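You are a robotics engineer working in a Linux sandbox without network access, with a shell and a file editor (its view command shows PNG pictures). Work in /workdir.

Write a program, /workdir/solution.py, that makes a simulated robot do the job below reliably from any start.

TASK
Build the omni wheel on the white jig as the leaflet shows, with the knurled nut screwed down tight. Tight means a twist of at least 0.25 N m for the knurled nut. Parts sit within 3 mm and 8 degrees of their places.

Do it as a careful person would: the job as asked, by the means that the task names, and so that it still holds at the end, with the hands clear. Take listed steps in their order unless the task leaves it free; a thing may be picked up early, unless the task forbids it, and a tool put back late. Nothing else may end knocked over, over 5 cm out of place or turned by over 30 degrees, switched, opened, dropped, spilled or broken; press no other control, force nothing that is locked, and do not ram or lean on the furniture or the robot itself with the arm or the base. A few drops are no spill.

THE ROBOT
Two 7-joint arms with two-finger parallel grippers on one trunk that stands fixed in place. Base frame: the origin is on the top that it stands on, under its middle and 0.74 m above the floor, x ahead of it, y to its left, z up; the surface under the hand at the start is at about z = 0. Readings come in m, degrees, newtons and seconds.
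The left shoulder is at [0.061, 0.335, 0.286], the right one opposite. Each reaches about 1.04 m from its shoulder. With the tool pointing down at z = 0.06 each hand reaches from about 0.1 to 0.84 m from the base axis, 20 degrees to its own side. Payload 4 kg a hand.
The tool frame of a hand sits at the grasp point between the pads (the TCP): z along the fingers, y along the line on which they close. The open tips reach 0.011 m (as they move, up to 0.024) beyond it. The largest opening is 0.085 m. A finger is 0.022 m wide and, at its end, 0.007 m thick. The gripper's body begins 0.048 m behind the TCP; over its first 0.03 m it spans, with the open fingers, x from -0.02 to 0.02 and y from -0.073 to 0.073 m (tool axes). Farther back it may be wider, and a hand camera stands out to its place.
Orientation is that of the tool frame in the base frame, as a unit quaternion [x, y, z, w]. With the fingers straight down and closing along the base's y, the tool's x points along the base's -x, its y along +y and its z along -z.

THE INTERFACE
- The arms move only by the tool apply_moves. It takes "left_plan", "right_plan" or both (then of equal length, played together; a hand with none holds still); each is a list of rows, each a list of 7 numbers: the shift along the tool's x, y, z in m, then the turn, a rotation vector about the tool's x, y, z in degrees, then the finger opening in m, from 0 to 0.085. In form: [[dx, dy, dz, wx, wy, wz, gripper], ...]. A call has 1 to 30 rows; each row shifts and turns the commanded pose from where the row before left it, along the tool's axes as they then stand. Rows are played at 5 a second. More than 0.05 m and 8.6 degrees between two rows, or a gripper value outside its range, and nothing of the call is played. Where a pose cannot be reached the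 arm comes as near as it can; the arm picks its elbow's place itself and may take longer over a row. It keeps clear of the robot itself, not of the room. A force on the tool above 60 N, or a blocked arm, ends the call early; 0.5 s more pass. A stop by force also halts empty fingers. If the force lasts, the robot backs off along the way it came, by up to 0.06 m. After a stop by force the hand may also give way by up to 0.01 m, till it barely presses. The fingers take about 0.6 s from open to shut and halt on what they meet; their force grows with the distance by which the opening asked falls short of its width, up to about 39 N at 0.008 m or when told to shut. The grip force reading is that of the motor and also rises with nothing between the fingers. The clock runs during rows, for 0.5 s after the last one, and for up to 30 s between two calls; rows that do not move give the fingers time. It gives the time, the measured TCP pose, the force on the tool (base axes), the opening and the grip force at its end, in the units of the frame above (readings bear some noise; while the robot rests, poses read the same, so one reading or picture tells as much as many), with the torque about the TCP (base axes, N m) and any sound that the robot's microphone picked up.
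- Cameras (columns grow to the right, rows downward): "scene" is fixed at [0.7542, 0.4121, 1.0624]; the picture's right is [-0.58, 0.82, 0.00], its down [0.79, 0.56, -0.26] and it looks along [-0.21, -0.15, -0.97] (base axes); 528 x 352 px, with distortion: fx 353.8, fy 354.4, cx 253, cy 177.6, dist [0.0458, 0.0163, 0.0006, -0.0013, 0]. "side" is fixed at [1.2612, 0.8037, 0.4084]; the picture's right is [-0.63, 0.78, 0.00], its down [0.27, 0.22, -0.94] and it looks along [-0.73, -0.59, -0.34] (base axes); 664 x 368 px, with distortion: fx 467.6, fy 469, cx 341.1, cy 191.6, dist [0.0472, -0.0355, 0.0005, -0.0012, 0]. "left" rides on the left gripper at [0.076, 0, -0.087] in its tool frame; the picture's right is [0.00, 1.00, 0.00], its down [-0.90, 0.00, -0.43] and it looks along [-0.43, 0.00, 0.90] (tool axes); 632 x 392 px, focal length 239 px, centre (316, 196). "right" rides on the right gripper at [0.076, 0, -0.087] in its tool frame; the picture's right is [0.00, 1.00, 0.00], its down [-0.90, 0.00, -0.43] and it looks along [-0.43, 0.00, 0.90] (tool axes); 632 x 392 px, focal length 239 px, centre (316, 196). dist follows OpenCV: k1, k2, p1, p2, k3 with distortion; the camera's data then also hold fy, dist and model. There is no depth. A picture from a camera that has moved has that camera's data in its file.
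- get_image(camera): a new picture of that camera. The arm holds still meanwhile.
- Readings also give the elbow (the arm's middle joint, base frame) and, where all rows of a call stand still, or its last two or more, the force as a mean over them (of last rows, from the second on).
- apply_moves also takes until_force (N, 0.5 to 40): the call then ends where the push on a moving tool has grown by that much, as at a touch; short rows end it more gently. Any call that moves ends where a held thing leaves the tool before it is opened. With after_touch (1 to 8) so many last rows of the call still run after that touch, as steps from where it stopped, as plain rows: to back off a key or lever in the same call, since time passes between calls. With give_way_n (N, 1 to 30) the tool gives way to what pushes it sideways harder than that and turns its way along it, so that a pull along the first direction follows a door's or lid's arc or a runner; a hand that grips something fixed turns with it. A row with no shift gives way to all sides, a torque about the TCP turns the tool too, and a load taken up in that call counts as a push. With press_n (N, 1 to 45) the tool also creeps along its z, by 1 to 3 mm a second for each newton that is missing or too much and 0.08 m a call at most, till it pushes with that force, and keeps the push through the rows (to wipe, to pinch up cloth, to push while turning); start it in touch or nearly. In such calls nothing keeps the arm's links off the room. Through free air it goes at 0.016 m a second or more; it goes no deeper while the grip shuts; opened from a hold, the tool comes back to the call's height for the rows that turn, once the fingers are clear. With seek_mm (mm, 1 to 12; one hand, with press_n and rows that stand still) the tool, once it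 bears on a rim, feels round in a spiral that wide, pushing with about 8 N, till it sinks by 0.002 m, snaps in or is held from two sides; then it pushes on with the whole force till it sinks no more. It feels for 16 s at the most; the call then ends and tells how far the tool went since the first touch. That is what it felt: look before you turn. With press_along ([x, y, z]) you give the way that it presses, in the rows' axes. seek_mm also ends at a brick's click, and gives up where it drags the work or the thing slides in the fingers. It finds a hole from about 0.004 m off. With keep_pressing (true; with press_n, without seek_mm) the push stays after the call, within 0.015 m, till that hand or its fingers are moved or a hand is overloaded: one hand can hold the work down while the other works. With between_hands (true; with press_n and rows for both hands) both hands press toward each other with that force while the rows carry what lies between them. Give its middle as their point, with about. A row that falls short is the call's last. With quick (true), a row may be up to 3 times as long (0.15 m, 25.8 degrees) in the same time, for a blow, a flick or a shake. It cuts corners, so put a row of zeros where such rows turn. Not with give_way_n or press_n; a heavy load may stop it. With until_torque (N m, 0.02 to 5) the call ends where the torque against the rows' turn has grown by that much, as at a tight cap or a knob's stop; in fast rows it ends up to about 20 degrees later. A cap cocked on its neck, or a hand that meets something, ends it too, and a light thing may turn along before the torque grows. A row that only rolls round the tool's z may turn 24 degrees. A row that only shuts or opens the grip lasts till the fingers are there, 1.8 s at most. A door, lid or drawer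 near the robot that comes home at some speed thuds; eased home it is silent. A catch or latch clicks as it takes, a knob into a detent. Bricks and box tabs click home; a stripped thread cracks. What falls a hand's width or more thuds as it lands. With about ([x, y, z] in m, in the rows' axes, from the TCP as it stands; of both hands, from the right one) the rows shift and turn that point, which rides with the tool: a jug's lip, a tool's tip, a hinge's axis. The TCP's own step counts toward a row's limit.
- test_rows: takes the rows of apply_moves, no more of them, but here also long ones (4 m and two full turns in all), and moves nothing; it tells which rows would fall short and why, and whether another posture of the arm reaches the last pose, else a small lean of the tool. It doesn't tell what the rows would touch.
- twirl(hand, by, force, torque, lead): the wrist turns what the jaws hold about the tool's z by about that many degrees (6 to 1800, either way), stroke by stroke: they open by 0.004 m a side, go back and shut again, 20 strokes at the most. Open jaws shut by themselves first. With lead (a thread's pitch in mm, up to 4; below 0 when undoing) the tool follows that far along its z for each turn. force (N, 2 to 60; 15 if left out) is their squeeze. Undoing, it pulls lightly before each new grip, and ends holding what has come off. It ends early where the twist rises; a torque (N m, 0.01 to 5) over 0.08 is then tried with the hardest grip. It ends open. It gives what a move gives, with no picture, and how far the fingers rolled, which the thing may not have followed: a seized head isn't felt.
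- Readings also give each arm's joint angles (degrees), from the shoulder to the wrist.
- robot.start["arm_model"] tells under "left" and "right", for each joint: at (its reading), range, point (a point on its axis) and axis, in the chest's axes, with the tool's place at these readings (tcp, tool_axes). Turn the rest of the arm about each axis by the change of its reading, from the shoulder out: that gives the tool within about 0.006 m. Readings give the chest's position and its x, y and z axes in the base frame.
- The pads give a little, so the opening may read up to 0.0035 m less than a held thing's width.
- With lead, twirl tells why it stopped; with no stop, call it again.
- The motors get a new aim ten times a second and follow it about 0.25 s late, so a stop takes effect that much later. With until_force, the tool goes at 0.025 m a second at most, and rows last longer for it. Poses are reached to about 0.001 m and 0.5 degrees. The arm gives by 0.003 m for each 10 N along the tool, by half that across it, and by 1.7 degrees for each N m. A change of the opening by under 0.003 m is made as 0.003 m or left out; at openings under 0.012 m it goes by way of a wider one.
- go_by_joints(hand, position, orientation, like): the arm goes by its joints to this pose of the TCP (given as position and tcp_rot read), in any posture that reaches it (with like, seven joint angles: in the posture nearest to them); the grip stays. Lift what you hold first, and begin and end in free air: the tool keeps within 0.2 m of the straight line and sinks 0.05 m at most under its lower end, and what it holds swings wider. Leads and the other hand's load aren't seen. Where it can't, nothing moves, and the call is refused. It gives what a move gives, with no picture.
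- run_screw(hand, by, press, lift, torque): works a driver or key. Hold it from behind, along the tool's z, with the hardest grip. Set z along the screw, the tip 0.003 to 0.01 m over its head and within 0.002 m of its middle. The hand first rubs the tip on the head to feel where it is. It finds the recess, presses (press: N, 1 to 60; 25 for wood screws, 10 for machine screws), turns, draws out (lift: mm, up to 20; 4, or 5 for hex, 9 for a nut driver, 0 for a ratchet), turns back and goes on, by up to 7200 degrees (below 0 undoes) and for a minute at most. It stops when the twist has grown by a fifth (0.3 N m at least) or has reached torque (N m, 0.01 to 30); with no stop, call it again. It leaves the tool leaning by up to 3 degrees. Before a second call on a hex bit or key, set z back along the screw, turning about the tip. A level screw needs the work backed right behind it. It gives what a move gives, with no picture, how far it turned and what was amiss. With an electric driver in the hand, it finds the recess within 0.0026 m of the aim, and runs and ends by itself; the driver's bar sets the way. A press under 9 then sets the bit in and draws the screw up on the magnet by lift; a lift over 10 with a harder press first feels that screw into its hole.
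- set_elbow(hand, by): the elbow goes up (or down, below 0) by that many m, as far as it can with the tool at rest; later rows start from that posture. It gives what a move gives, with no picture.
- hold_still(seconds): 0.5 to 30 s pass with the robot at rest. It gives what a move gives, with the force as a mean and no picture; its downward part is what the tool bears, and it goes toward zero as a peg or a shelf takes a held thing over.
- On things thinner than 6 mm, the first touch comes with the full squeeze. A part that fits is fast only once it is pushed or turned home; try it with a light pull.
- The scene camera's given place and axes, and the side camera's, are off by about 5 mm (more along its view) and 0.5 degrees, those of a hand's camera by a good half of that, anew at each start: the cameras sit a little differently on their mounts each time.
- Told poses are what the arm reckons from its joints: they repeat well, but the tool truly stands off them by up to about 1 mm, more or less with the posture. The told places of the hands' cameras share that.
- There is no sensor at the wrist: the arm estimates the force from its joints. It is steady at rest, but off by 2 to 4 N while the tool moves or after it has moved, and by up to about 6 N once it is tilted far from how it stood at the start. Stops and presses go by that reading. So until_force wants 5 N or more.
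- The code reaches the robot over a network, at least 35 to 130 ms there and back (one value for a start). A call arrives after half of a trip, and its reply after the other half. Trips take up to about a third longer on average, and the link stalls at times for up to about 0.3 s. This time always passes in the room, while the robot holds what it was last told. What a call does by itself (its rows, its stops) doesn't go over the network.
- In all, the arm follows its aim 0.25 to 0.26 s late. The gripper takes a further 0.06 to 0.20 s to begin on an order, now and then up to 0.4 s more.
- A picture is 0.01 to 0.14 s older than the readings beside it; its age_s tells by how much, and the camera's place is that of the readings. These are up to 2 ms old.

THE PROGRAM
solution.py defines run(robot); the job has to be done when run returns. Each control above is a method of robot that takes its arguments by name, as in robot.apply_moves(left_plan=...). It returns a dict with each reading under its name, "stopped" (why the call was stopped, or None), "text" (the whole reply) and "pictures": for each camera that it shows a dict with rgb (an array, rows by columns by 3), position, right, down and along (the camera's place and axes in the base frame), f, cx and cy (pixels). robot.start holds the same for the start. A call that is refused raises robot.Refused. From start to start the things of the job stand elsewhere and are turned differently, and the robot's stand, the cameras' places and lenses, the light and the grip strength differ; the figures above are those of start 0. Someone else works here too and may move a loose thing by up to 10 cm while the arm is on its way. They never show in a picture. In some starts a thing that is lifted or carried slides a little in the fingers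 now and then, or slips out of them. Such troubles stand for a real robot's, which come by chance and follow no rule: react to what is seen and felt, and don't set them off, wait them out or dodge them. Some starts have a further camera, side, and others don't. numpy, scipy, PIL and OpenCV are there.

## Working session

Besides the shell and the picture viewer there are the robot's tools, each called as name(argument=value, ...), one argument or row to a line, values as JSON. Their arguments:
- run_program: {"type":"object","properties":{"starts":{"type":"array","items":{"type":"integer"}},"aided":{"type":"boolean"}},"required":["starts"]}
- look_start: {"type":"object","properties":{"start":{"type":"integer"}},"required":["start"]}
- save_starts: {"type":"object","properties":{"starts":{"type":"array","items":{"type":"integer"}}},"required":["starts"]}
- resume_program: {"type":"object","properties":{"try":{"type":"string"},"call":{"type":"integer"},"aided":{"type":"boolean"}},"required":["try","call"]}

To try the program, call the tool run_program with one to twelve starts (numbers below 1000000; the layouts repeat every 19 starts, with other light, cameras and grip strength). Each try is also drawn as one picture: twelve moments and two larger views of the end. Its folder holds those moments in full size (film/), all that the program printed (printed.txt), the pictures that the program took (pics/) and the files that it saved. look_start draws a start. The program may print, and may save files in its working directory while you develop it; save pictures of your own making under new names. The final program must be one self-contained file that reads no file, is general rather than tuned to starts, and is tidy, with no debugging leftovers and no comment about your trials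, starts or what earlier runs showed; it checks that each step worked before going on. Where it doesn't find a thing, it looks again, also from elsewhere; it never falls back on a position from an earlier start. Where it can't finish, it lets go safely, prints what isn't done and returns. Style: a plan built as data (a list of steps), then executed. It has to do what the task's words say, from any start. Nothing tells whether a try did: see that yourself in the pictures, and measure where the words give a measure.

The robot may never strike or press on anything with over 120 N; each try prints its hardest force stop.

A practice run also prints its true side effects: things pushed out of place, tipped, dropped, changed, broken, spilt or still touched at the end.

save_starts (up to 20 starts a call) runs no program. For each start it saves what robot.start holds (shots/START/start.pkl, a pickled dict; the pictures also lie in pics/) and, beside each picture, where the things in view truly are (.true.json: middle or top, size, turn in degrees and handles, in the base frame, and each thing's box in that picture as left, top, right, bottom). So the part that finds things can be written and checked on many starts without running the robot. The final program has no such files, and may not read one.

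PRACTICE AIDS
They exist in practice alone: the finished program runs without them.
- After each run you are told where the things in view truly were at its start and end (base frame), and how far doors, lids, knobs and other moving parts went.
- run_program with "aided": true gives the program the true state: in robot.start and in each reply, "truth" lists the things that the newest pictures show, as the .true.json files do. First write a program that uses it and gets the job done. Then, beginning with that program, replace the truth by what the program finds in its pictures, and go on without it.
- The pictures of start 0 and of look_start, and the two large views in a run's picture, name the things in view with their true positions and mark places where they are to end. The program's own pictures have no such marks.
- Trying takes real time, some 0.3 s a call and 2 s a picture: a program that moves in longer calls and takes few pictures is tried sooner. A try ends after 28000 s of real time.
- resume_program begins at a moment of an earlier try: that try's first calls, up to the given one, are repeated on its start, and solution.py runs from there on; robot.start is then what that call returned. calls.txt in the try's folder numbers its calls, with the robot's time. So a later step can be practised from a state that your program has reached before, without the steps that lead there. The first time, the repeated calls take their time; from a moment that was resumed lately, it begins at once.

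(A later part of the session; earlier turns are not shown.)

```bash
cd /workdir; head -c 1500 runs/003_start0/printed.txt; ls runs/003_start0; cat > dev/mont.py <<'EOF'
import sys,pickle
from PIL import Image,ImageDraw
def mont(ims,out,cols=3,labels=None):
    w,h=ims[0].size; W=Image.new('RGB',(w*cols,h*((len(ims)+cols-1)//cols)))
    for k,im in enumerate(ims):
        im=im.copy()
        if labels: ImageDraw.Draw(im).text((3,3),str(labels[k]),fill=(255,255,0))
        W.paste(im,((k%cols)*w,(k//cols)*h))
    W.save(out)
def pk(f):
    d=pickle.load(open(f,'rb')); return list(d['pictures'].values())[0] if 'pictures' in d else d
EOF
python3 - <<'EOF'
import sys,glob; sys.path.insert(0,'dev')
from mont import *
fs=sorted(glob.glob('runs/003_start0/*.pkl'))
mont([Image.fromarray(pk(f)['rgb']) for f in fs],'t0.png',3,[f.split('/')[-1] for f in fs])
EOF
```

```text
right go [ 0.376 -0.17   0.42 ] err [0.1 0.3 0.2] [-0.11  0.    0.  ] F [0.4, 0.0, 0.2] w 0.0853 t 1.7 []
[0.098, -0.316, 0.705]
left go [0.5  0.25 0.2 ] err [ 0.5 -0.6  0.2] [0. 0. 0.] F [0.1, 0.2, 0.0] w 0.0853 t 3.4 []
left go [0.5361 0.215  0.0487] err [-0.9  0.  -0.4] [-0.16  0.11  0.2 ] F [-0.4, -0.4, -1.1] w 0.0853 t 4.8 []
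left go [0.4975 0.215  0.0673] err [-0.2  1.1  0.3] [ 0.33 -0.02 -0.16] F [0.1, -0.8, -1.6] w 0.0853 t 6.7 []
jig2 left hand would fall short: row 1 (row 1: joint 7 at its end (1 is at the shoulder); short by 0.003 m and 20.0 degrees; another posture of the arm reaches the last pose)
left go [0.5611 0.317  0.0687] err [ 0.5 -0.6  0.8] [-0.2  -0.13 -0.16] F [-1.1, -0.7, -0.4] w 0.0853 t 8.6 []
left go [0.516 0.317 0.085] err [-0.1  0.5 -0.4] [0.  0.1 0. ] F [0.8, 0.1, -0.1] w 0.0853 t 10.3 []
left go [0.5259 0.3241 0.0859] err [-0.2 -0.3  0.4] [-0.06 -0.05 -0.02] F [-0.9, 0.3, -1.3] w 0.0853 t 12.6 []
left go [0.5  0.25 0.2 ] err [-0.1 -0.7  0.3] [-0.34 -0.11  0.  ] F [-0.4, 0.1, -0.1] w 0.0853 t 14.8 []
left go [0.3711 0.217  0.0687] err [-0.2 -0.7  0.3] [0.09 0.11 0.14] F [-0.9, 0.5, 0.8] w 0.0853 t 16.5 []
left go [0.326 0.217 0.085] err [ 1.9 -0.1 -0.7] [ 0.08  2.06 -0.24] F [0.1, 0.7, 0.2] w 0.0853 t 18.4 []
left go [0.34  0.231 0.085] err [ 0.7 -0.2 -0.4] [ 0.27 -0.08  0.21] F [-0.8, 0.1, -0.4] w 0.0853 t 22.0 []
left go [0.5  0.25 0.2 ] err [-0.6  0.9  1. ] [-0.11 -0.11 -0.46] F [-1.5, -0.9, -0.8] w 0.0853 t 25.1 []
mid0 left hand would fall scalls.txt
film
film.png
hub0.pkl
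hub1.pkl
hub2.pkl
jig0.pkl
jig1.pkl
mid1.pkl
nut1.pkl
pics
printed.txt
solution.py
tray0.pkl
tray1.pkl
tray2.pkl
wash1.pkl
```

View /workdir/t0.png

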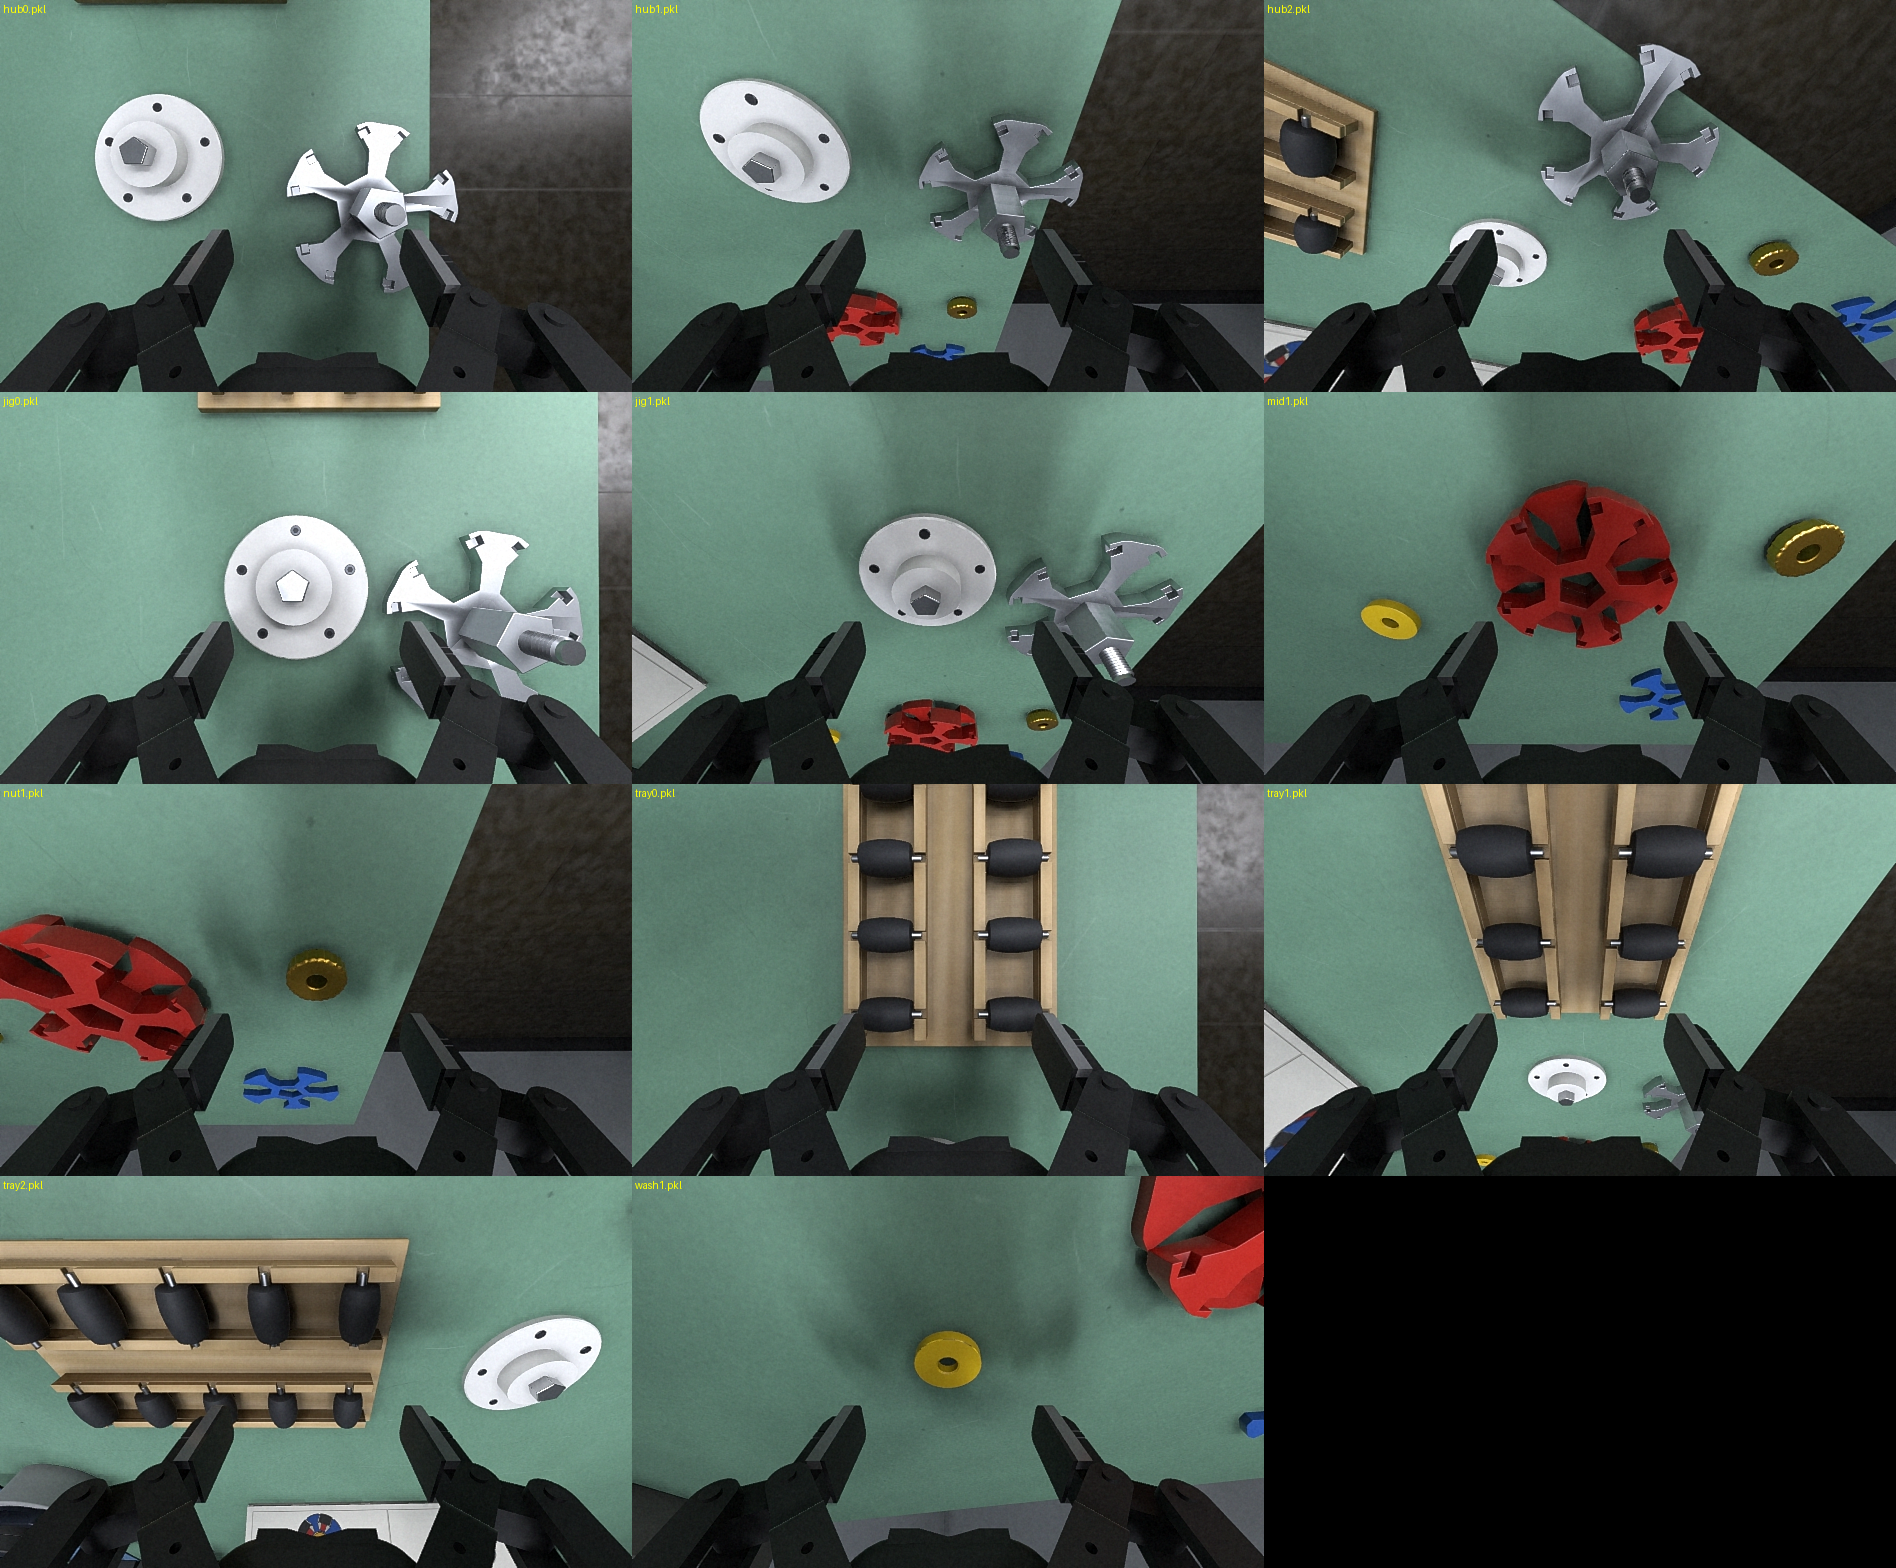

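```bash
cd /workdir && cat > dev/base.py <<'EOF'
import numpy as np, pickle, math
from scipy.spatial.transform import Rotation as Rot
def rz(a):
    a=np.radians(a); return np.array([[np.cos(a),-np.sin(a),0],[np.sin(a),np.cos(a),0],[0,0,1]])
def unit(a): a=np.radians(a); return np.array([np.cos(a),np.sin(a),0])
def orient(yaw,lean=(0,0)):
    # yaw: direction of tool x (towards camera); lean: horizontal vector (deg) toward which the fingers point
    return Rot.from_rotvec([lean[1],-lean[0],0],degrees=True).as_matrix()@rz(yaw)@np.diag([1.,-1,-1])
def split(R):
    z=R[:,2]; h=np.hypot(z[0],z[1]); a=np.degrees(np.arctan2(h,-z[2])); lean=z[:2]/max(h,1e-9)*a
    M=Rot.from_rotvec([lean[1],-lean[0],0],degrees=True).as_matrix().T@R
    return np.degrees(np.arctan2(M[1,0],M[0,0])),lean
def wrap(a,p=360): return (a+p/2)%p-p/2
CAM_P=np.array([0.076,0,-0.087]); 
class Arm:
    def __init__(s,robot,hand):
        s.r=robot; s.h=hand; s.sg=1 if hand=='left' else -1; s.upd(robot.start); s.g=0.085; s.sync()
    def az(s,p): return np.degrees(np.arctan2(p[1]-0.335*s.sg,p[0]-0.061))
    def sync(s):
        s.cp=s.p.copy(); y,s.lean=split(s.R); g=s.az(s.p)-s.sg*s.q[6]; s.yaw=g+wrap(y-g)
    def upd(s,d):
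        s.d=d; s.p=np.array(d[s.h+'_position']); s.R=Rot.from_quat(d[s.h+'_tcp_rot']).as_matrix(); s.q=d[s.h+'_joint angles']
    def rows(s,p,yaw,lean,g,step=0.045,ang=8):
        a=np.r_[s.cp,s.yaw,s.lean]; b=np.r_[p,yaw,lean]; e=b-a
        n=max(1,int(np.ceil(max(np.linalg.norm(e[:3])/step,np.linalg.norm(e[3:])/ang))))
        out=[]
        for i in range(n):
            u=a+e*i/n; v=a+e*(i+1)/n; R0=orient(u[3],u[4:]); R1=orient(v[3],v[4:])
            out.append([*map(float,R0.T@(v[:3]-u[:3])),*map(float,Rot.from_matrix(R0.T@R1).as_rotvec(degrees=True)),float(g)])
        return out
    def go(s,p=None,yaw=None,lean=None,g=None,step=0.045,ang=8,still=0,quiet=False,**k):
        p=s.cp if p is None else np.array(p,float); yaw=s.yaw if yaw is None else yaw; lean=s.lean if lean is None else np.array(lean,float)
        if g is not None: s.g=g
        rows=s.rows(p,yaw,lean,s.g,step,ang)+[[0,0,0,0,0,0,s.g]]*still
        for i in range(0,len(rows),30):
            d=s.r.apply_moves(**{s.h+'_plan':rows[i:i+30]},**k); s.upd(d)
            if d['stopped']: print('STOP',d['stopped']); break
        s.cp,s.yaw,s.lean=p.copy(),yaw,lean
        if not quiet: print(s.h[0],p.round(4),round(yaw),lean.round(),'err',((s.p-p)*1000).round(1),Rot.from_matrix(orient(yaw,lean).T@s.R).as_rotvec(degrees=True).round(2),'F',d[s.h+'_force'],'w',d[s.h+'_grip_width'],'t',d['t'],'q',np.round(s.q).astype(int))
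        if d['stopped']: s.sync()
        return d
    def snap(s,name,cam=None):
        d=s.r.get_image(camera=cam or s.h)['pictures'][cam or s.h]
        d['tp']=s.p; d['tR']=s.R; d['q']=s.q; d['w']=s.d[s.h+'_grip_width']
        pickle.dump(d,open(name+'.pkl','wb'))
        return d
    def view(s,name,c,yaw,tilt,dist,safe=0.09):
        # tool leans toward the camera side by tilt; camera axis passes through c
        lean=unit(yaw)[:2]*tilt; R=orient(yaw,lean); a=R@np.array([-0.431,0,0.902])
        p=np.array(c)-a*dist-R@CAM_P
        t=s.r.test_rows(**{s.h+'_plan':s.rows(p,yaw,lean,s.g,0.2,30)})['text']
        if 'every row' not in t: print(name,t); return
        if s.cp[2]<safe: s.go([*s.cp[:2],safe],quiet=True)
        s.go([*p[:2],max(p[2],safe)],yaw,lean,quiet=p[2]<safe)
        if p[2]<safe: s.go(p)
        s.snap(name)
EOF
cat > dev/e3.py <<'EOF'
def run(robot):
    L=Arm(robot,'left'); Rr=Arm(robot,'right')
    Rr.go([0.376,-0.17,0.45]); print(Rr.d['right_elbow'])
    print(L.yaw,L.q)
    L.go([0.5,0.25,0.2])
    jig=[0.5,0.205,0.01]
    for k,(y,t,d) in enumerate([(140,0,0.17),(90,25,0.17),(40,0,0.17),(0,25,0.16),(0,0,0.26),(0,-15,0.18),(-60,0,0.17),(-120,20,0.17),(-170,0,0.17)]):
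        L.view(f'jig{k}',jig,y,t,d)
    for k,(y,t,d) in enumerate([(-160,0,0.145),(-90,25,0.14),(-30,25,0.14),(-30,-15,0.15),(30,0,0.145),(90,25,0.14),(120,-10,0.145)]):
        L.view(f'mid{k}',[0.471,0.088,0.02],y,t,d)
    for k,(y,t,d) in enumerate([(140,0,0.15),(70,25,0.15),(0,25,0.15),(0,-15,0.15),(-70,0,0.15),(-140,25,0.15)]):
        L.view(f'hub{k}',[0.491,0.319,0.025],y,t,d,0.1)
    for k,(y,t,d) in enumerate([(-140,0,0.15),(-70,25,0.15),(0,25,0.14),(0,0,0.14),(70,20,0.14)]):
        L.view(f'cov{k}',[0.72,0.247,0.005],y,t,d,0.1)
    for k,(y,t,d) in enumerate([(0,25,0.14),(90,25,0.14),(90,-15,0.15),(0,-15,0.15)]):
        L.view(f'tray{k}',[0.34,0.217,0.02],y,t,d,0.1)
    for k,(y,t,d) in enumerate([(-10,40,0.13),(-10,55,0.14)]):
        L.view(f'wash{k}',[0.872,0.147,0.005],y,t,d,0.1)
    for k,(y,t,d) in enumerate([(-15,55,0.13),(-15,70,0.14)]):
        L.view(f'nut{k}',[0.954,0.076,0.005],y,t,d,0.1)
EOF
cat dev/base.py dev/e3.py > solution.py
```

```text
(no output)
```

run_program(
  starts=[6],
)

```text
start 6: the program ran to its end; ended at 142 s after 170 calls; force stops 0; side effects: none; picture: runs/004_start6/film.png
truly, at the start (base frame, m): hub plate middle [0.491, 0.319, 0.031], turned -151.0 degrees; middle plate middle [0.471, 0.088, 0.013], turned 166.0 degrees; cover plate middle [0.72, 0.247, 0.004], turned -148.0 degrees; thrust washer middle [0.872, 0.147, 0.004], turned 16.0 degrees; wheel roller middle [0.365, 0.259, 0.018], turned 180.0 degrees; wheel roller middle [0.312, 0.259, 0.018], turned 180.0 degrees; wheel roller middle [0.261, 0.259, 0.018], turned 180.0 degrees; wheel roller middle [0.208, 0.259, 0.018], turned 180.0 degrees; wheel roller middle [0.156, 0.259, 0.018], turned 180.0 degrees; wheel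 roller middle [0.365, 0.175, 0.018], turned 180.0 degrees; wheel roller middle [0.312, 0.175, 0.018], turned 180.0 degrees; wheel roller middle [0.261, 0.175, 0.018], turned 180.0 degrees; wheel roller middle [0.208, 0.175, 0.018], turned 180.0 degrees; wheel roller middle [0.156, 0.175, 0.018], turned 180.0 degrees; knurled nut middle [0.954, 0.076, 0.007], turned -49.0 degrees; leaflet middle [0.557, -0.176, 0.133], turned -178.0 degrees
truly, at the end (base frame, m): hub plate middle [0.491, 0.319, 0.031], turned -151.0 degrees; middle plate middle [0.471, 0.088, 0.013], turned 166.0 degrees; cover plate middle [0.72, 0.247, 0.004], turned -148.0 degrees; thrust washer middle [0.872, 0.147, 0.004], turned 16.0 degrees; wheel roller middle [0.365, 0.259, 0.018], turned 180.0 degrees; wheel roller middle [0.312, 0.259, 0.018], turned 180.0 degrees; wheel roller middle [0.261, 0.259, 0.018], turned 180.0 degrees; wheel roller middle [0.208, 0.259, 0.018], turned 180.0 degrees; wheel roller middle [0.156, 0.259, 0.018], turned 180.0 degrees; wheel roller middle [0.365, 0.175, 0.018], turned 180.0 degrees; wheel roller middle [0.312, 0.175, 0.018], turned 180.0 degrees; wheel roller middle [0.261, 0.175, 0.018], turned 180.0 degrees; wheel roller middle [0.208, 0.175, 0.018], turned 180.0 degrees; wheel roller middle [0.156, 0.175, 0.018], turned 180.0 degrees; knurled nut middle [0.954, 0.076, 0.007], turned -49.0 degrees; leaflet middle [0.557, -0.176, 0.133], turned -178.0 degrees
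 17 -14 -19]
l [0.4925 0.319  0.0746] 0 [-15.  -0.] err [-1.3  0.8  1. ] [ 0.11 -0.06 -0.01] F [-1.3, -1.1, 1.3] w 0.0852 t 81.7 q [ -5  44 -10  91   7  61  -7]
l [0.4871 0.3297 0.0733] -70 [ 0. -0.] err [-1.5  0.6  0.7] [-0.09  0.07  0.05] F [-0.9, -0.4, 1.4] w 0.0852 t 85.7 q [-18  38 -26 108  25  40  48]
l [0.5145 0.3387 0.064 ] -140 [-19. -16.] err [-0.9  0.2  1.4] [ 0.01  0.32 -0.02] F [-0.3, -0.4, 1.4] w 0.0852 t 90.0 q [-35  63 -51  79  28  75 124]
l [0.7287 0.2543 0.0533] -140 [-0. -0.] err [-1.6  0.9  0.5] [0.11 0.04 0.12] F [-0.1, -0.8, -0.1] w 0.0852 t 93.6 q [ -6  69 -41  46  39  75 117]
l [0.7095 0.2758 0.044 ] -70 [  9. -23.] err [-1.2 -0.1  0. ] [-0.14  0.2   0.02] F [-0.5, -0.9, 0.9] w 0.0852 t 98.2 q [-25  65 -42  68  18  49  66]
l [0.6892 0.247  0.034 ] 0 [25.  0.] err [-2.2  0.5 -0.2] [-0.11 -0.04 -0.02] F [-0.7, 0.2, -0.5] w 0.0852 t 103.0 q [ 11  48   2  95   9  12 -18]
l [0.7043 0.247  0.0443] 0 [0. 0.] err [-1.3  1.   0.2] [ 0.   -0.11  0.11] F [-0.4, 0.2, 0.0] w 0.0852 t 106.7 q [  5  61  -5  55   5  64 -10]
l [0.7104 0.2205 0.0366] 70 [ 7. 19.] err [-1.   0.4  0.7] [ 0.21 -0.03  0.04] F [0.5, -0.6, -0.2] w 0.0852 t 111.4 q [ 27  63  21  57   2  61 -88]
tray0 left hand would fall short: row 3 (row 3: joint 4 at its end (1 is at the shoulder); short by 0.073 m and 13.0 degrees; no clear posture reaches the last pose from here; it does with the tool turned by [0.0, 15.0, 0.0] degrees about the base axes)
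l [0.34   0.1862 0.049 ] 90 [ 0. 25.] err [-1.4 -0.1  0.4] [ 0.11 -0.01  0.27] F [-0.9, -0.2, 0.0] w 0.0852 t 116.9 q [  65   41   29  118    1   42 -130]
l [0.34   0.2185 0.0696] 90 [ -0. -15.] err [-1.3  0.3  0.8] [-0.   -0.27 -0.  ] F [0.6, -0.4, 0.5] w 0.0852 t 120.8 q [ -2  26 -10 136 -33  20 -66]
l [0.3415 0.217  0.0696] 0 [-15.  -0.] err [-0.5 -0.6  1.6] [ 0.13 -0.06  0.1 ] F [-0.4, 0.2, 0.7] w 0.0852 t 126.2 q [  5  34 -17 118   6  44 -25]
l [0.8378 0.153  0.0153] -10 [39. -7.] err [-1.3  0.2  0.8] [-0.21 -0.2  -0.2 ] F [-0.7, -0.8, 0.2] w 0.0852 t 131.3 q [ 14  63   0  72  19   6 -22]
l [0.8315 0.1541 0.0147] -10 [ 54. -10.] err [-1.   0.1  1.2] [-0.31  0.14  0.19] F [-0.4, -1.8, 0.3] w 0.0852 t 134.8 q [ 24  66  18  86   9 -26 -25]
l [0.919  0.0854 0.006 ] -15 [ 53. -14.] err [0.6 0.3 9.6] [ 0.17  0.66 -0.1 ] F [-2.3, 1.7, 6.1] w 0.0856 t 138.4 q [ 20  74   8  58  16  -8 -24]
l [0.9132 0.0869 0.0037] -15 [ 68. -18.] err [ 2.5 -1.4 17. ] [-0.18 -0.64  0.11] F [-1.8, 0.4, 14.1] w 0.0852 t 142.1 q [ 24  78  15  66   1 -32 -17]
```

```bash
cd /workdir; head -c 4200 runs/004_start6/printed.txt; python3 - <<'EOF'
import sys,glob; sys.path.insert(0,'dev')
from mont import *
fs=sorted(glob.glob('runs/004_start6/mid*.pkl'))[:6]
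mont([Image.fromarray(pk(f)['rgb']).crop((186,66,446,326)).resize((650,650),Image.LANCZOS) for f in fs],'t0.png',3,[f.split('/')[-1] for f in fs])
EOF
```

```text
r [ 0.376 -0.17   0.45 ] 180 [-0.  0.] err [-0.2  0.8  0.1] [-0. -0. -0.] F [-1.4, -1.3, -1.0] w 0.0852 t 2.5 q [ 33   6   8  74  -1 100 154]
[0.1012, -0.31, 0.704]
179.99999999999997 [-7.9, 29.8, 34.1, 77.8, -16.6, 77.2, -137.9]
l [0.5  0.25 0.2 ] 180 [0. 0.] err [0.1 0.9 1. ] [ 0.11 -0.   -0.  ] F [-1.4, 0.2, -1.0] w 0.0852 t 5.4 q [  36   27   38   97  -19   62 -172]
l [0.5021 0.2032 0.0763] 140 [-0.  0.] err [ 0.2 -0.2  0.7] [ 0.08  0.22 -0.12] F [-0.4, -0.5, 0.1] w 0.0852 t 8.8 q [  31   38   22  102  -20   44 -138]
l [0.5    0.1745 0.069 ] 90 [ 0. 25.] err [-0.3  0.6  1.2] [ 0.02 -0.17 -0.08] F [-1.3, 0.1, -0.3] w 0.0852 t 12.4 q [  46   48   22   90    7   57 -123]
l [0.4979 0.2032 0.0763] 40 [0. 0.] err [-0.  -0.   0.6] [-0.11 -0.04  0.12] F [-0.7, 0.3, -0.7] w 0.0852 t 16.2 q [ 14  37  -4 103   3  41 -59]
l [0.4694 0.205  0.059 ] 0 [25.  0.] err [0.  0.5 1.2] [ 0.   -0.29  0.  ] F [-0.9, -0.6, -1.0] w 0.0852 t 19.6 q [ 42  33  25 133  29  -8 -53]
l [0.5361 0.205  0.1575] 0 [0. 0.] err [-0.8  0.2 -0. ] [-0.34 -0.11  0.23] F [-1.4, -0.6, -0.8] w 0.0852 t 23.0 q [  9  33  -9  90   6  57 -19]
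l [0.521  0.205  0.0824] 0 [-15.  -0.] err [-0.7  0.1 -0.1] [-0.08 -0.17  0.24] F [-1.7, -0.5, 0.0] w 0.0852 t 24.9 q [  8  48  -9  81   3  67 -16]
l [0.4986 0.2074 0.0763] -60 [ 0. -0.] err [-0.9  0.3 -0.1] [-0.3   0.17  0.  ] F [-0.7, -0.4, -0.2] w 0.0852 t 29.6 q [  0  39 -23 102  20  43  26]
l [0.5126 0.2269 0.0714] -120 [-10. -17.] err [-0.6  0.5  0.7] [-0.15  0.12 -0.14] F [-1.3, -0.2, 1.4] w 0.0852 t 33.4 q [-27  55 -50  92  25  56  94]
l [0.5027 0.2055 0.0763] -170 [-0. -0.] err [-0.6  0.7  0.4] [ 0.22  0.13 -0.21] F [-0.6, -0.5, 0.0] w 0.0852 t 37.0 q [-16  49 -52 101  47  55 114]
l [0.4837 0.0926 0.0638] -160 [-0. -0.] err [-0.6  0.6  0.6] [ 0.02 -0.11  0.08] F [-1.6, 0.0, 0.1] w 0.0852 t 39.8 q [  1  51 -48  96  46  54  93]
l [0.471  0.1188 0.049 ] -90 [  0. -25.] err [-1.6  0.5  0. ] [-0.32  0.32 -0.07] F [-0.4, -0.7, 1.5] w 0.0852 t 44.0 q [-18  50 -45 111  20  24  59]
l [0.4443 0.1034 0.049 ] -30 [ 22. -12.] err [-1.3  0.5  0.7] [-0.22 -0.21  0.21] F [-2.1, -1.1, 0.7] w 0.0852 t 48.0 q [ 29  34  -2 131  -4 -10   5]
l [0.4723 0.0872 0.0696] -30 [-13.   7.] err [-0.7  0.7  0.3] [-0.08  0.04  0.04] F [-0.3, 0.5, 1.7] w 0.0852 t 53.0 q [33 48  4 81 -3 66  3]
l [0.4593 0.0812 0.0638] 30 [0. 0.] err [-0.6 -0.1  0.6] [ 0.09 -0.33  0.09] F [-0.4, -0.1, 0.5] w 0.0852 t 57.0 q [ 44  40  18 101 -18  43 -46]
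l [0.471  0.0572 0.049 ] 90 [ 0. 25.] err [-0.8  0.1  1.3] [-0.11  0.08  0.14] F [-0.5, -0.6, 0.0] w 0.0852 t 61.0 q [  67   60   45   79  -18   68 -116]
l [0.4738 0.0831 0.0655] 120 [ 5. -9.] err [-0.1  0.6  1.3] [ 0.17 -0.03 -0.04] F [-1.3, 0.0, 0.0] w 0.0852 t 64.7 q [  51   40   36  108  -48   39 -105]
l [0.4997 0.3117 0.0733] 140 [-0.  0.] err [-0.9 -0.1  1.2] [ 0.11 -0.04 -0.01] F [-0.5, -0.1, -0.2] w 0.0852 t 68.2 q [  33   42   47  107  -41   49 -105]
l [0.4805 0.2902 0.064 ] 70 [ 9. 23.] err [-0.6  0.5  0.9] [ 0.22 -0.16  0.07] F [-0.4, -0.4, 0.4] w 0.0852 t 72.5 q [ 53  44  45 114 -10  30 -80]
l [0.4603 0.319  0.064 ] 0 [25.  0.] err [-1.6  0.6  1.3] [-0.11 -0.04 -0.02] F [-0.7, -0.8, -0.9] w 0.0852 t 76.7 q [  9  29  10 140  17 -14 -19]
l [0.4925 0.319  0.0746] 0 [-15.  -0.] err [-1.3  0.8  1. ] [ 0.11 -0.06 -0.01] F [-1.3, -1.1, 1.3] w 0.0852 t 81.7 q [ -5  44 -10  91   7  61  -7]
l [0.4871 0.3297 0.0733] -70 [ 0. -0.] err [-1.5  0.6  0.7] [-0.09  0.07  0.05] F [-0.9, -0.4, 1.4] w 0.0852 t 85.7 q [-18  38 -26 108  25  40  48]
l [0.5145 0.3387 0.064 ] -140 [-19. -16.] err [-0.9  0.2  1.4] [ 0.01  0.32 -0.02] F [-0.3, -0.4, 1.4] w 0.0852 t 90.0 q [-35  63 -51  79  28  75 124]
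l [0.7287 0.2543 0.0533] -140 [-0. -0.] err [-1.6  0.9  0.5] [0.11 0.04 0.12] F [-0.1, -0.8, -0.1] w 0.0852 t 93.6 q [ -6  69 -41  46  39  75 117]
l [0.7095 0.2758 0.044 ] -70 [  9. -23.] err [-1.2 -0.1  0. ] [-0.14  0.2   0.02] F [-0.5, -0.9, 0.9] w 0.0852 t 98.2 q [-25  65 -42  68  18  49  66]
l [0.6892 0.247  0.034 ] 0 [25.  0.] err [-2.2  0.5 -0.2] [-0.11 -0.04 -0.02] F [-0.7, 0.2, -0.5] w 0.0852 t 103.0 q [ 11  48   2  95   9  12 -18]
l [0.7043 0.247  0.0443] 0 [0. 0.] err [-1.3  1.   0.2] [ 0.   -0.11  0.11] F [-0.4, 0.2, 0.0] w 0.0852 
```

View /workdir/t0.png

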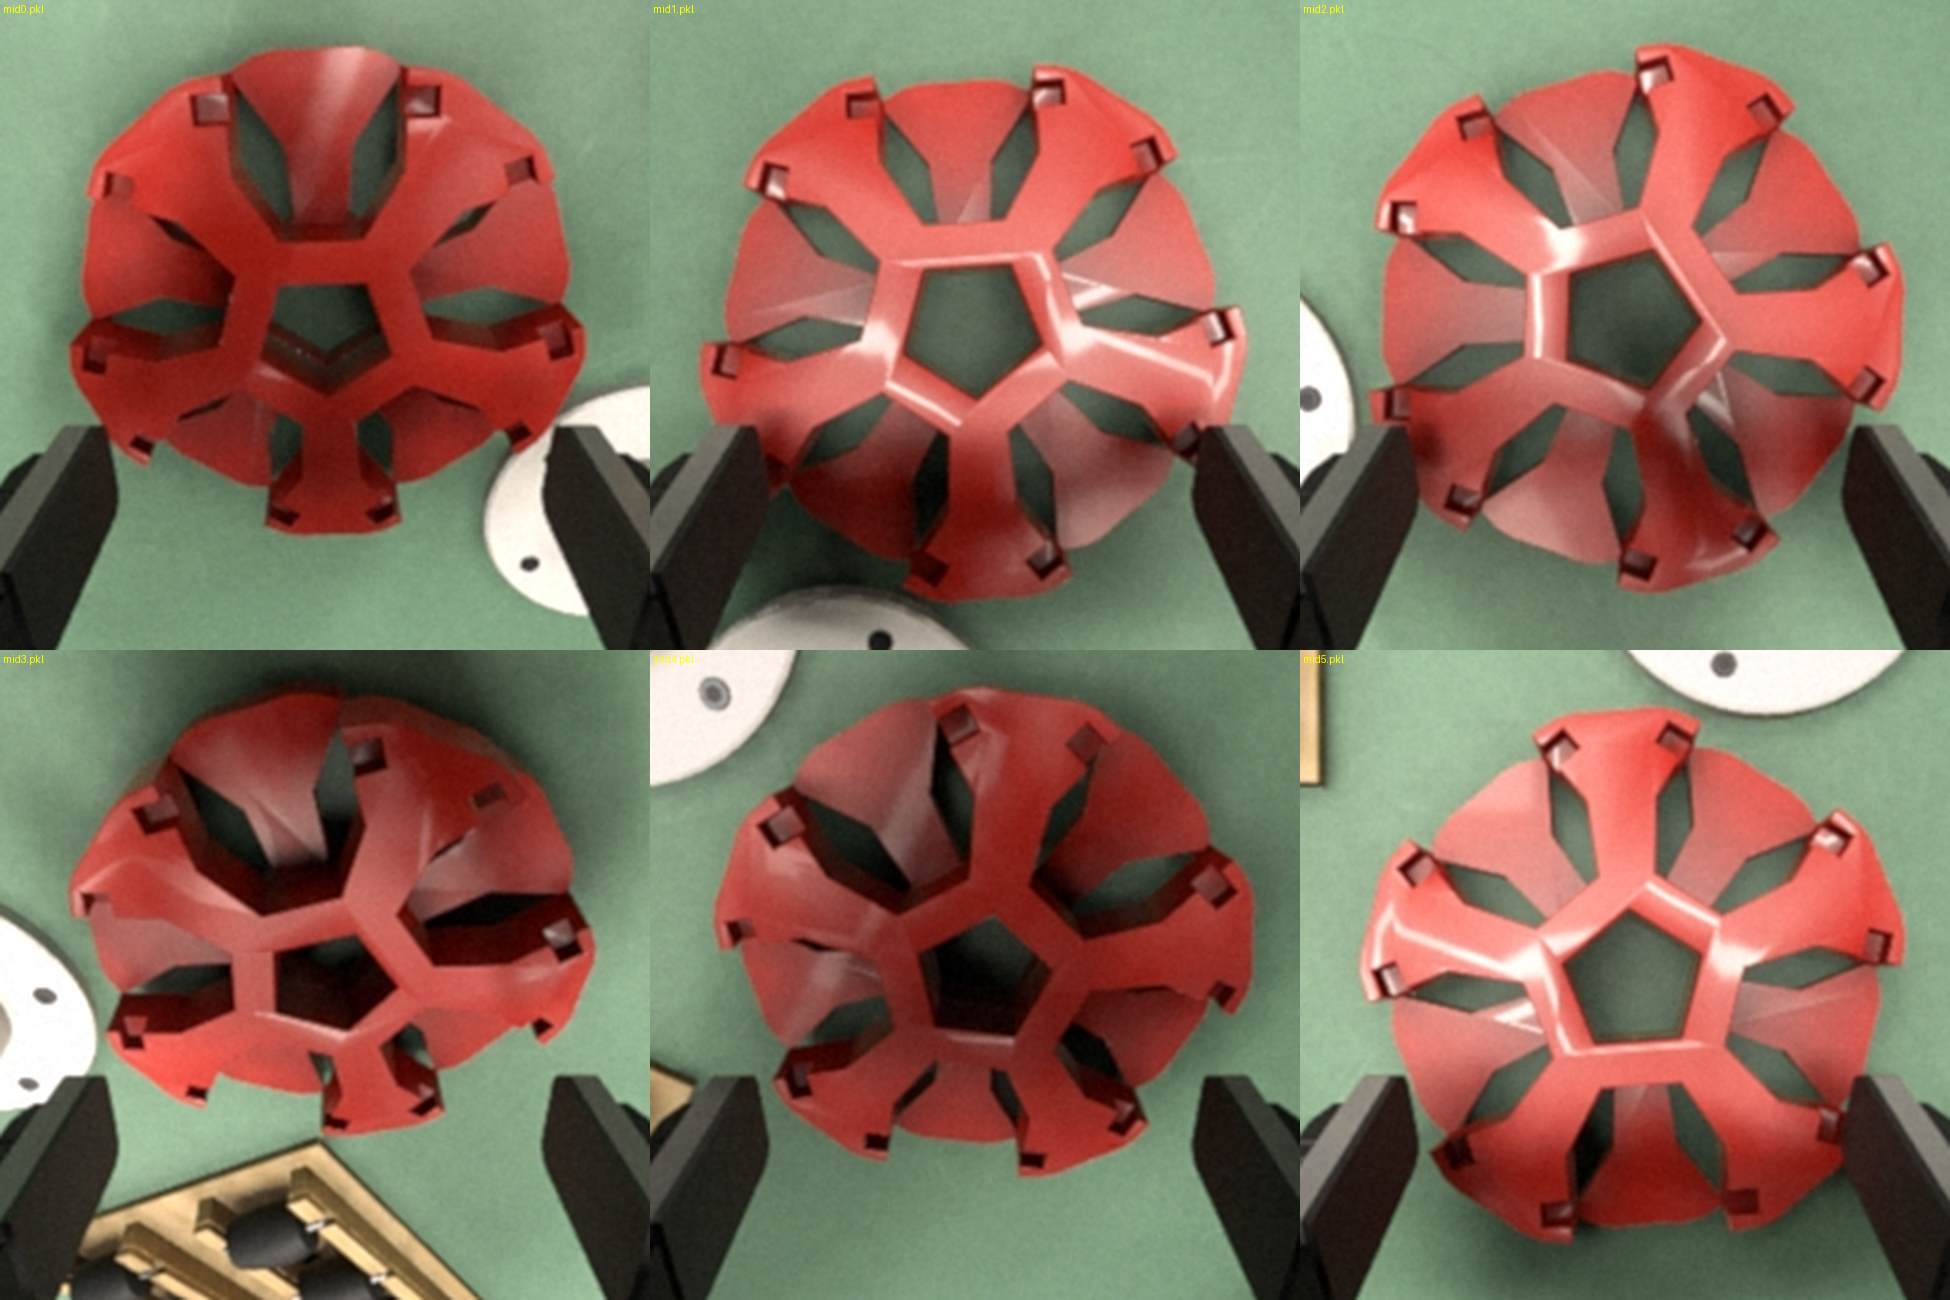

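```bash
cd /workdir; cat > dev/cal.py <<'EOF'
import sys,glob,pickle,numpy as np,cv2
sys.path.insert(0,'/workdir/dev')
from mont import *
from scipy.spatial.transform import Rotation as Rot
from scipy.optimize import least_squares
def cam(d,c):
    R=np.array([d['right'],d['down'],d['along']]).T
    U,_,V=np.linalg.svd(R); R=U@V
    return d['position']+R@c[:3], R@Rot.from_rotvec(c[3:6]).as_matrix(), d['f']*(1+(c[6] if len(c)>6 else 0))
def proj(d,c,P):
    p,R,f=cam(d,c); q=(P-p)@R
    return q[...,:2]/q[...,2:]*f+[d['cx']-0.5,d['cy']-0.5]
def rect(d,c,ctr,z,half=0.07,res=0.0002,yaw=0):
    g=np.arange(-half,half+1e-9,res); X,Y=np.meshgrid(g,-g); a=np.radians(yaw)
    P=np.stack([ctr[0]+X*np.cos(a)-Y*np.sin(a),ctr[1]+X*np.sin(a)+Y*np.cos(a),np.full_like(X,z)],-1)
    uv=proj(d,c,P).astype(np.float32)
    return cv2.remap(d['rgb'],uv[...,0],uv[...,1],cv2.INTER_CUBIC)
EOF
python3 - <<'EOF'
import sys; sys.path.insert(0,'dev')
from cal import *
fs=sorted(glob.glob('runs/004_start6/jig*.pkl'))
D=[pk(f) for f in fs]
mont([Image.fromarray(d['rgb']).crop((216,96,416,296)).resize((400,400),Image.LANCZOS) for d in D],'t0.png',5)
obs=[]
for i,d in enumerate(D):
    g=d['rgb'].astype(np.float32).mean(2)
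    bh=cv2.morphologyEx(g,cv2.MORPH_CLOSE,cv2.getStructuringElement(cv2.MORPH_ELLIPSE,(15,15)))
    m=((g<0.6*bh)&(bh>150)).astype(np.uint8)
    n,lab,st,ce=cv2.connectedComponentsWithStats(m)
    p,R,f=cam(d,np.zeros(6))
    for k in range(1,n):
        if st[k,4]<8: continue
        r=R@np.r_[(ce[k]-[315.5,195.5])/f,1]; P=p+r*(0.006-p[2])/r[2]
        rr=np.hypot(P[0]-0.5,P[1]-0.2)
        if 0.025<rr<0.045:
            mm=cv2.dilate((lab==k).astype(np.uint8),np.ones((3,3)))>0
            w=np.clip((1-g/bh-0.1)/0.4,0,1)*mm; yy,xx=np.nonzero(mm); c=np.array([(w[mm]*xx).sum(),(w[mm]*yy).sum()])/w.sum()
            a=np.degrees(np.arctan2(P[1]-0.2,P[0]-0.5)); j=int(round((a-180)/72))%5
            obs.append((i,j,c)); 
print(len(obs))
def res(x,fz):
    c=np.r_[x[:6],x[11]*fz]; o=[]
    for i,j,uv in obs:
        a=x[8]+np.pi+j*2*np.pi/5
        o.append(proj(D[i],c,np.array([x[6]+x[9]*np.cos(a),x[7]+x[9]*np.sin(a),x[10]]))-uv)
    return np.concatenate(o)
for fz in (0,1):
    r=least_squares(res,np.r_[np.zeros(6),0.5,0.2,0,0.035,0.006,0],args=(fz,),loss='soft_l1',f_scale=0.3,x_scale=0.001)
    x=r.x; print((x[:3]*1000).round(2),np.degrees(x[3:6]).round(2),x[6:].round(5),np.std(r.fun),np.median(abs(r.fun)))
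    e=r.fun.reshape(-1,2)
    for i in range(len(D)): print(i,np.mean([e[k] for k in range(len(obs)) if obs[k][0]==i],0).round(2),np.std([e[k] for k in range(len(obs)) if obs[k][0]==i],0).round(2))
    if fz==0: np.save('dev/c6.npy',x)
EOF
```

```text
43
[-0.63 -0.04  6.68] [ 0.15 -0.18 -0.04] [0.5057  0.20195 0.00072 0.03536 0.00588 0.     ] 0.23356058435313418 0.14487845310989655
0 [0.11 0.16] [0.05 0.05]
1 [-0.02 -0.16] [0.06 0.07]
2 [-0.15  0.01] [0.1  0.08]
3 [-0.31  0.24] [0.24 0.24]
4 [ 0.   -0.06] [0.11 0.11]
5 [ 0.07 -0.15] [0.03 0.06]
6 [ 0.28 -0.25] [0.16 0.24]
7 [ 0.11 -0.13] [0.12 0.08]
8 [-0.18  0.4 ] [0.15 0.12]
[-0.63 -0.05  6.7 ] [ 0.15 -0.18 -0.04] [ 0.5057   0.20194  0.00075  0.0354   0.00588 -0.00102] 0.23357249917917391 0.1450777187062755
0 [0.11 0.16] [0.05 0.05]
1 [-0.02 -0.16] [0.06 0.07]
2 [-0.15  0.01] [0.1  0.08]
3 [-0.32  0.24] [0.24 0.24]
4 [ 0.   -0.05] [0.11 0.11]
5 [ 0.07 -0.15] [0.03 0.05]
6 [ 0.28 -0.25] [0.16 0.24]
7 [ 0.11 -0.13] [0.12 0.08]
8 [-0.18  0.4 ] [0.15 0.11]
```

View /workdir/t0.png

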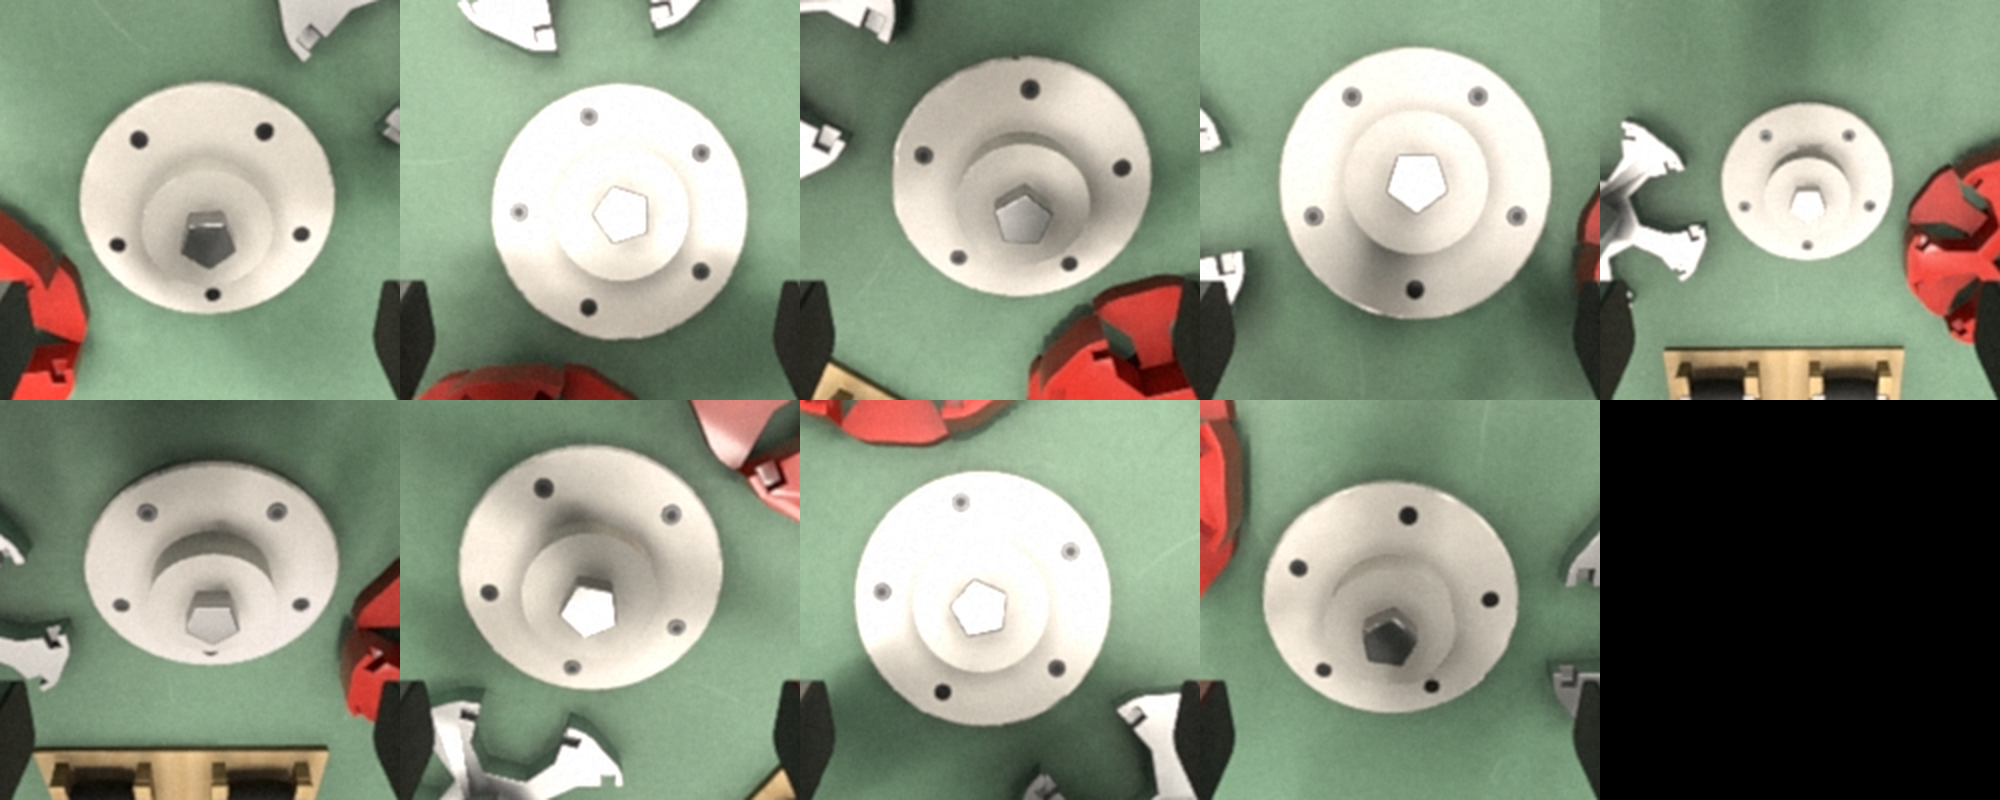

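```bash
cd /workdir; cat >> dev/cal.py <<'EOF'
def grad(im):
    im=np.log(im.astype(np.float32)+15); im=cv2.GaussianBlur(im,(0,0),1)
    g=np.sqrt((cv2.Sobel(im,cv2.CV_32F,1,0)**2+cv2.Sobel(im,cv2.CV_32F,0,1)**2).sum(2)); return np.minimum(g,1.0)
def symavg(D,c,ctr,z,yaw,half=0.065,res=0.0002,n=5):
    return np.mean([grad(rect(d,c,ctr,z,half,res,yaw+360/n*k)) for d in D for k in range(n)],0)
def grid(im,x0,y0,res,step=0.005):
    im=np.ascontiguousarray(im if im.ndim==3 else np.stack([im]*3,-1)); h,w=im.shape[:2]; o=im.copy()
    for k in range(-40,41):
        u=int(round((k*step-x0)/res)); v=int(round((y0-k*step)/res))
        if 0<=u<w: cv2.line(o,(u,0),(u,h),(0,255,255),1); cv2.putText(im,str(int(round(k*step*1000))),(u+2,12),0,0.4,(255,255,0),1)
        if 0<=v<h: cv2.line(o,(0,v),(w,v),(0,255,255),1); cv2.putText(im,str(int(round(k*step*1000))),(2,v-2),0,0.4,(255,255,0),1)
    return (0.8*im+0.2*o).astype(np.uint8)
EOF
cat > dev/meas.py <<'EOF'
import sys; sys.path.insert(0,'dev')
from cal import *
from scipy.optimize import minimize
c=np.load('dev/c6.npy')[:6]
out={}
for name,ctr,yaw,z0 in [('mid',(0.471,0.088),166,0.025),('hub',(0.491,0.319),-151,0.012),('cov',(0.72,0.247),-148,0.008)]:
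    D=[pk(f) for f in sorted(glob.glob(f'runs/004_start6/{name}*.pkl'))]
    def cost(x):
        g=symavg(D,c,(ctr[0]+x[0]/1000,ctr[1]+x[1]/1000),z0+x[2]/1000,yaw,res=0.0005); return -np.mean(g**3)
    r=minimize(cost,[0,0,0],method='Nelder-Mead',options=dict(initial_simplex=[[0,0,0],[1,0,0],[0,1,0],[0,0,1.5]],xatol=0.03,fatol=1e-9,maxfev=120))
    x=r.x; ct=(ctr[0]+x[0]/1000,ctr[1]+x[1]/1000); z=z0+x[2]/1000
    ys=np.arange(-1.5,1.6,0.25); sc=[]
    for y in ys:
        g=symavg(D,c,ct,z,yaw+y,res=0.0005); sc.append((g*g[::-1]).mean())
    y=yaw+ys[np.argmax(sc)]
    print(name,ct,z,y); out[name]=(ct,z,y)
pickle.dump(out,open('dev/p6.pkl','wb'))
EOF
time python3 dev/meas.py
cat > dev/show.py <<'EOF'
import sys; sys.path.insert(0,'dev')
from cal import *
c=np.load('dev/c6.npy')[:6]; out=pickle.load(open('dev/p6.pkl','rb'))
out['jig']=((0.5057,0.20195),0.006,0)
ims=[]
for a in sys.argv[1:]:
    name,z=a.split(':'); ct,z0,y=out[name]; z=float(z)/1000 if z else z0
    D=[pk(f) for f in sorted(glob.glob(f'runs/004_start6/{name}*.pkl'))]
    g=symavg(D,c,ct,z,y,res=0.0002); g=(g+g[::-1])/2
    g=cv2.resize(g,None,fx=2,fy=2,interpolation=cv2.INTER_CUBIC)[:-1,:-1]
    g=np.clip(g/np.percentile(g,99.7)*255,0,255).astype(np.uint8)[250:750,400:]
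    im=grid(g,-0.025-0.00005,0.040+0.00005,0.0001); cv2.putText(im,a+' %.4f'%z,(40,40),0,0.7,(255,0,0),2); ims.append(Image.fromarray(im))
mont(ims,'t0.png',2)
EOF
python3 dev/show.py mid: hub: cov: mid:10
```

```text
mid (np.float64(0.47140618386718913), np.float64(0.08750687730669272)) 0.0239937039356405 166.0
hub (np.float64(0.48983711000785146), np.float64(0.31824038778715075)) 0.010203343085487376 -150.75
cov (np.float64(0.7220403070788811), np.float64(0.24821553026904733)) 0.006598915088067181 -148.25
real	0m56.782s
user	0m55.462s
sys	0m0.595s
```

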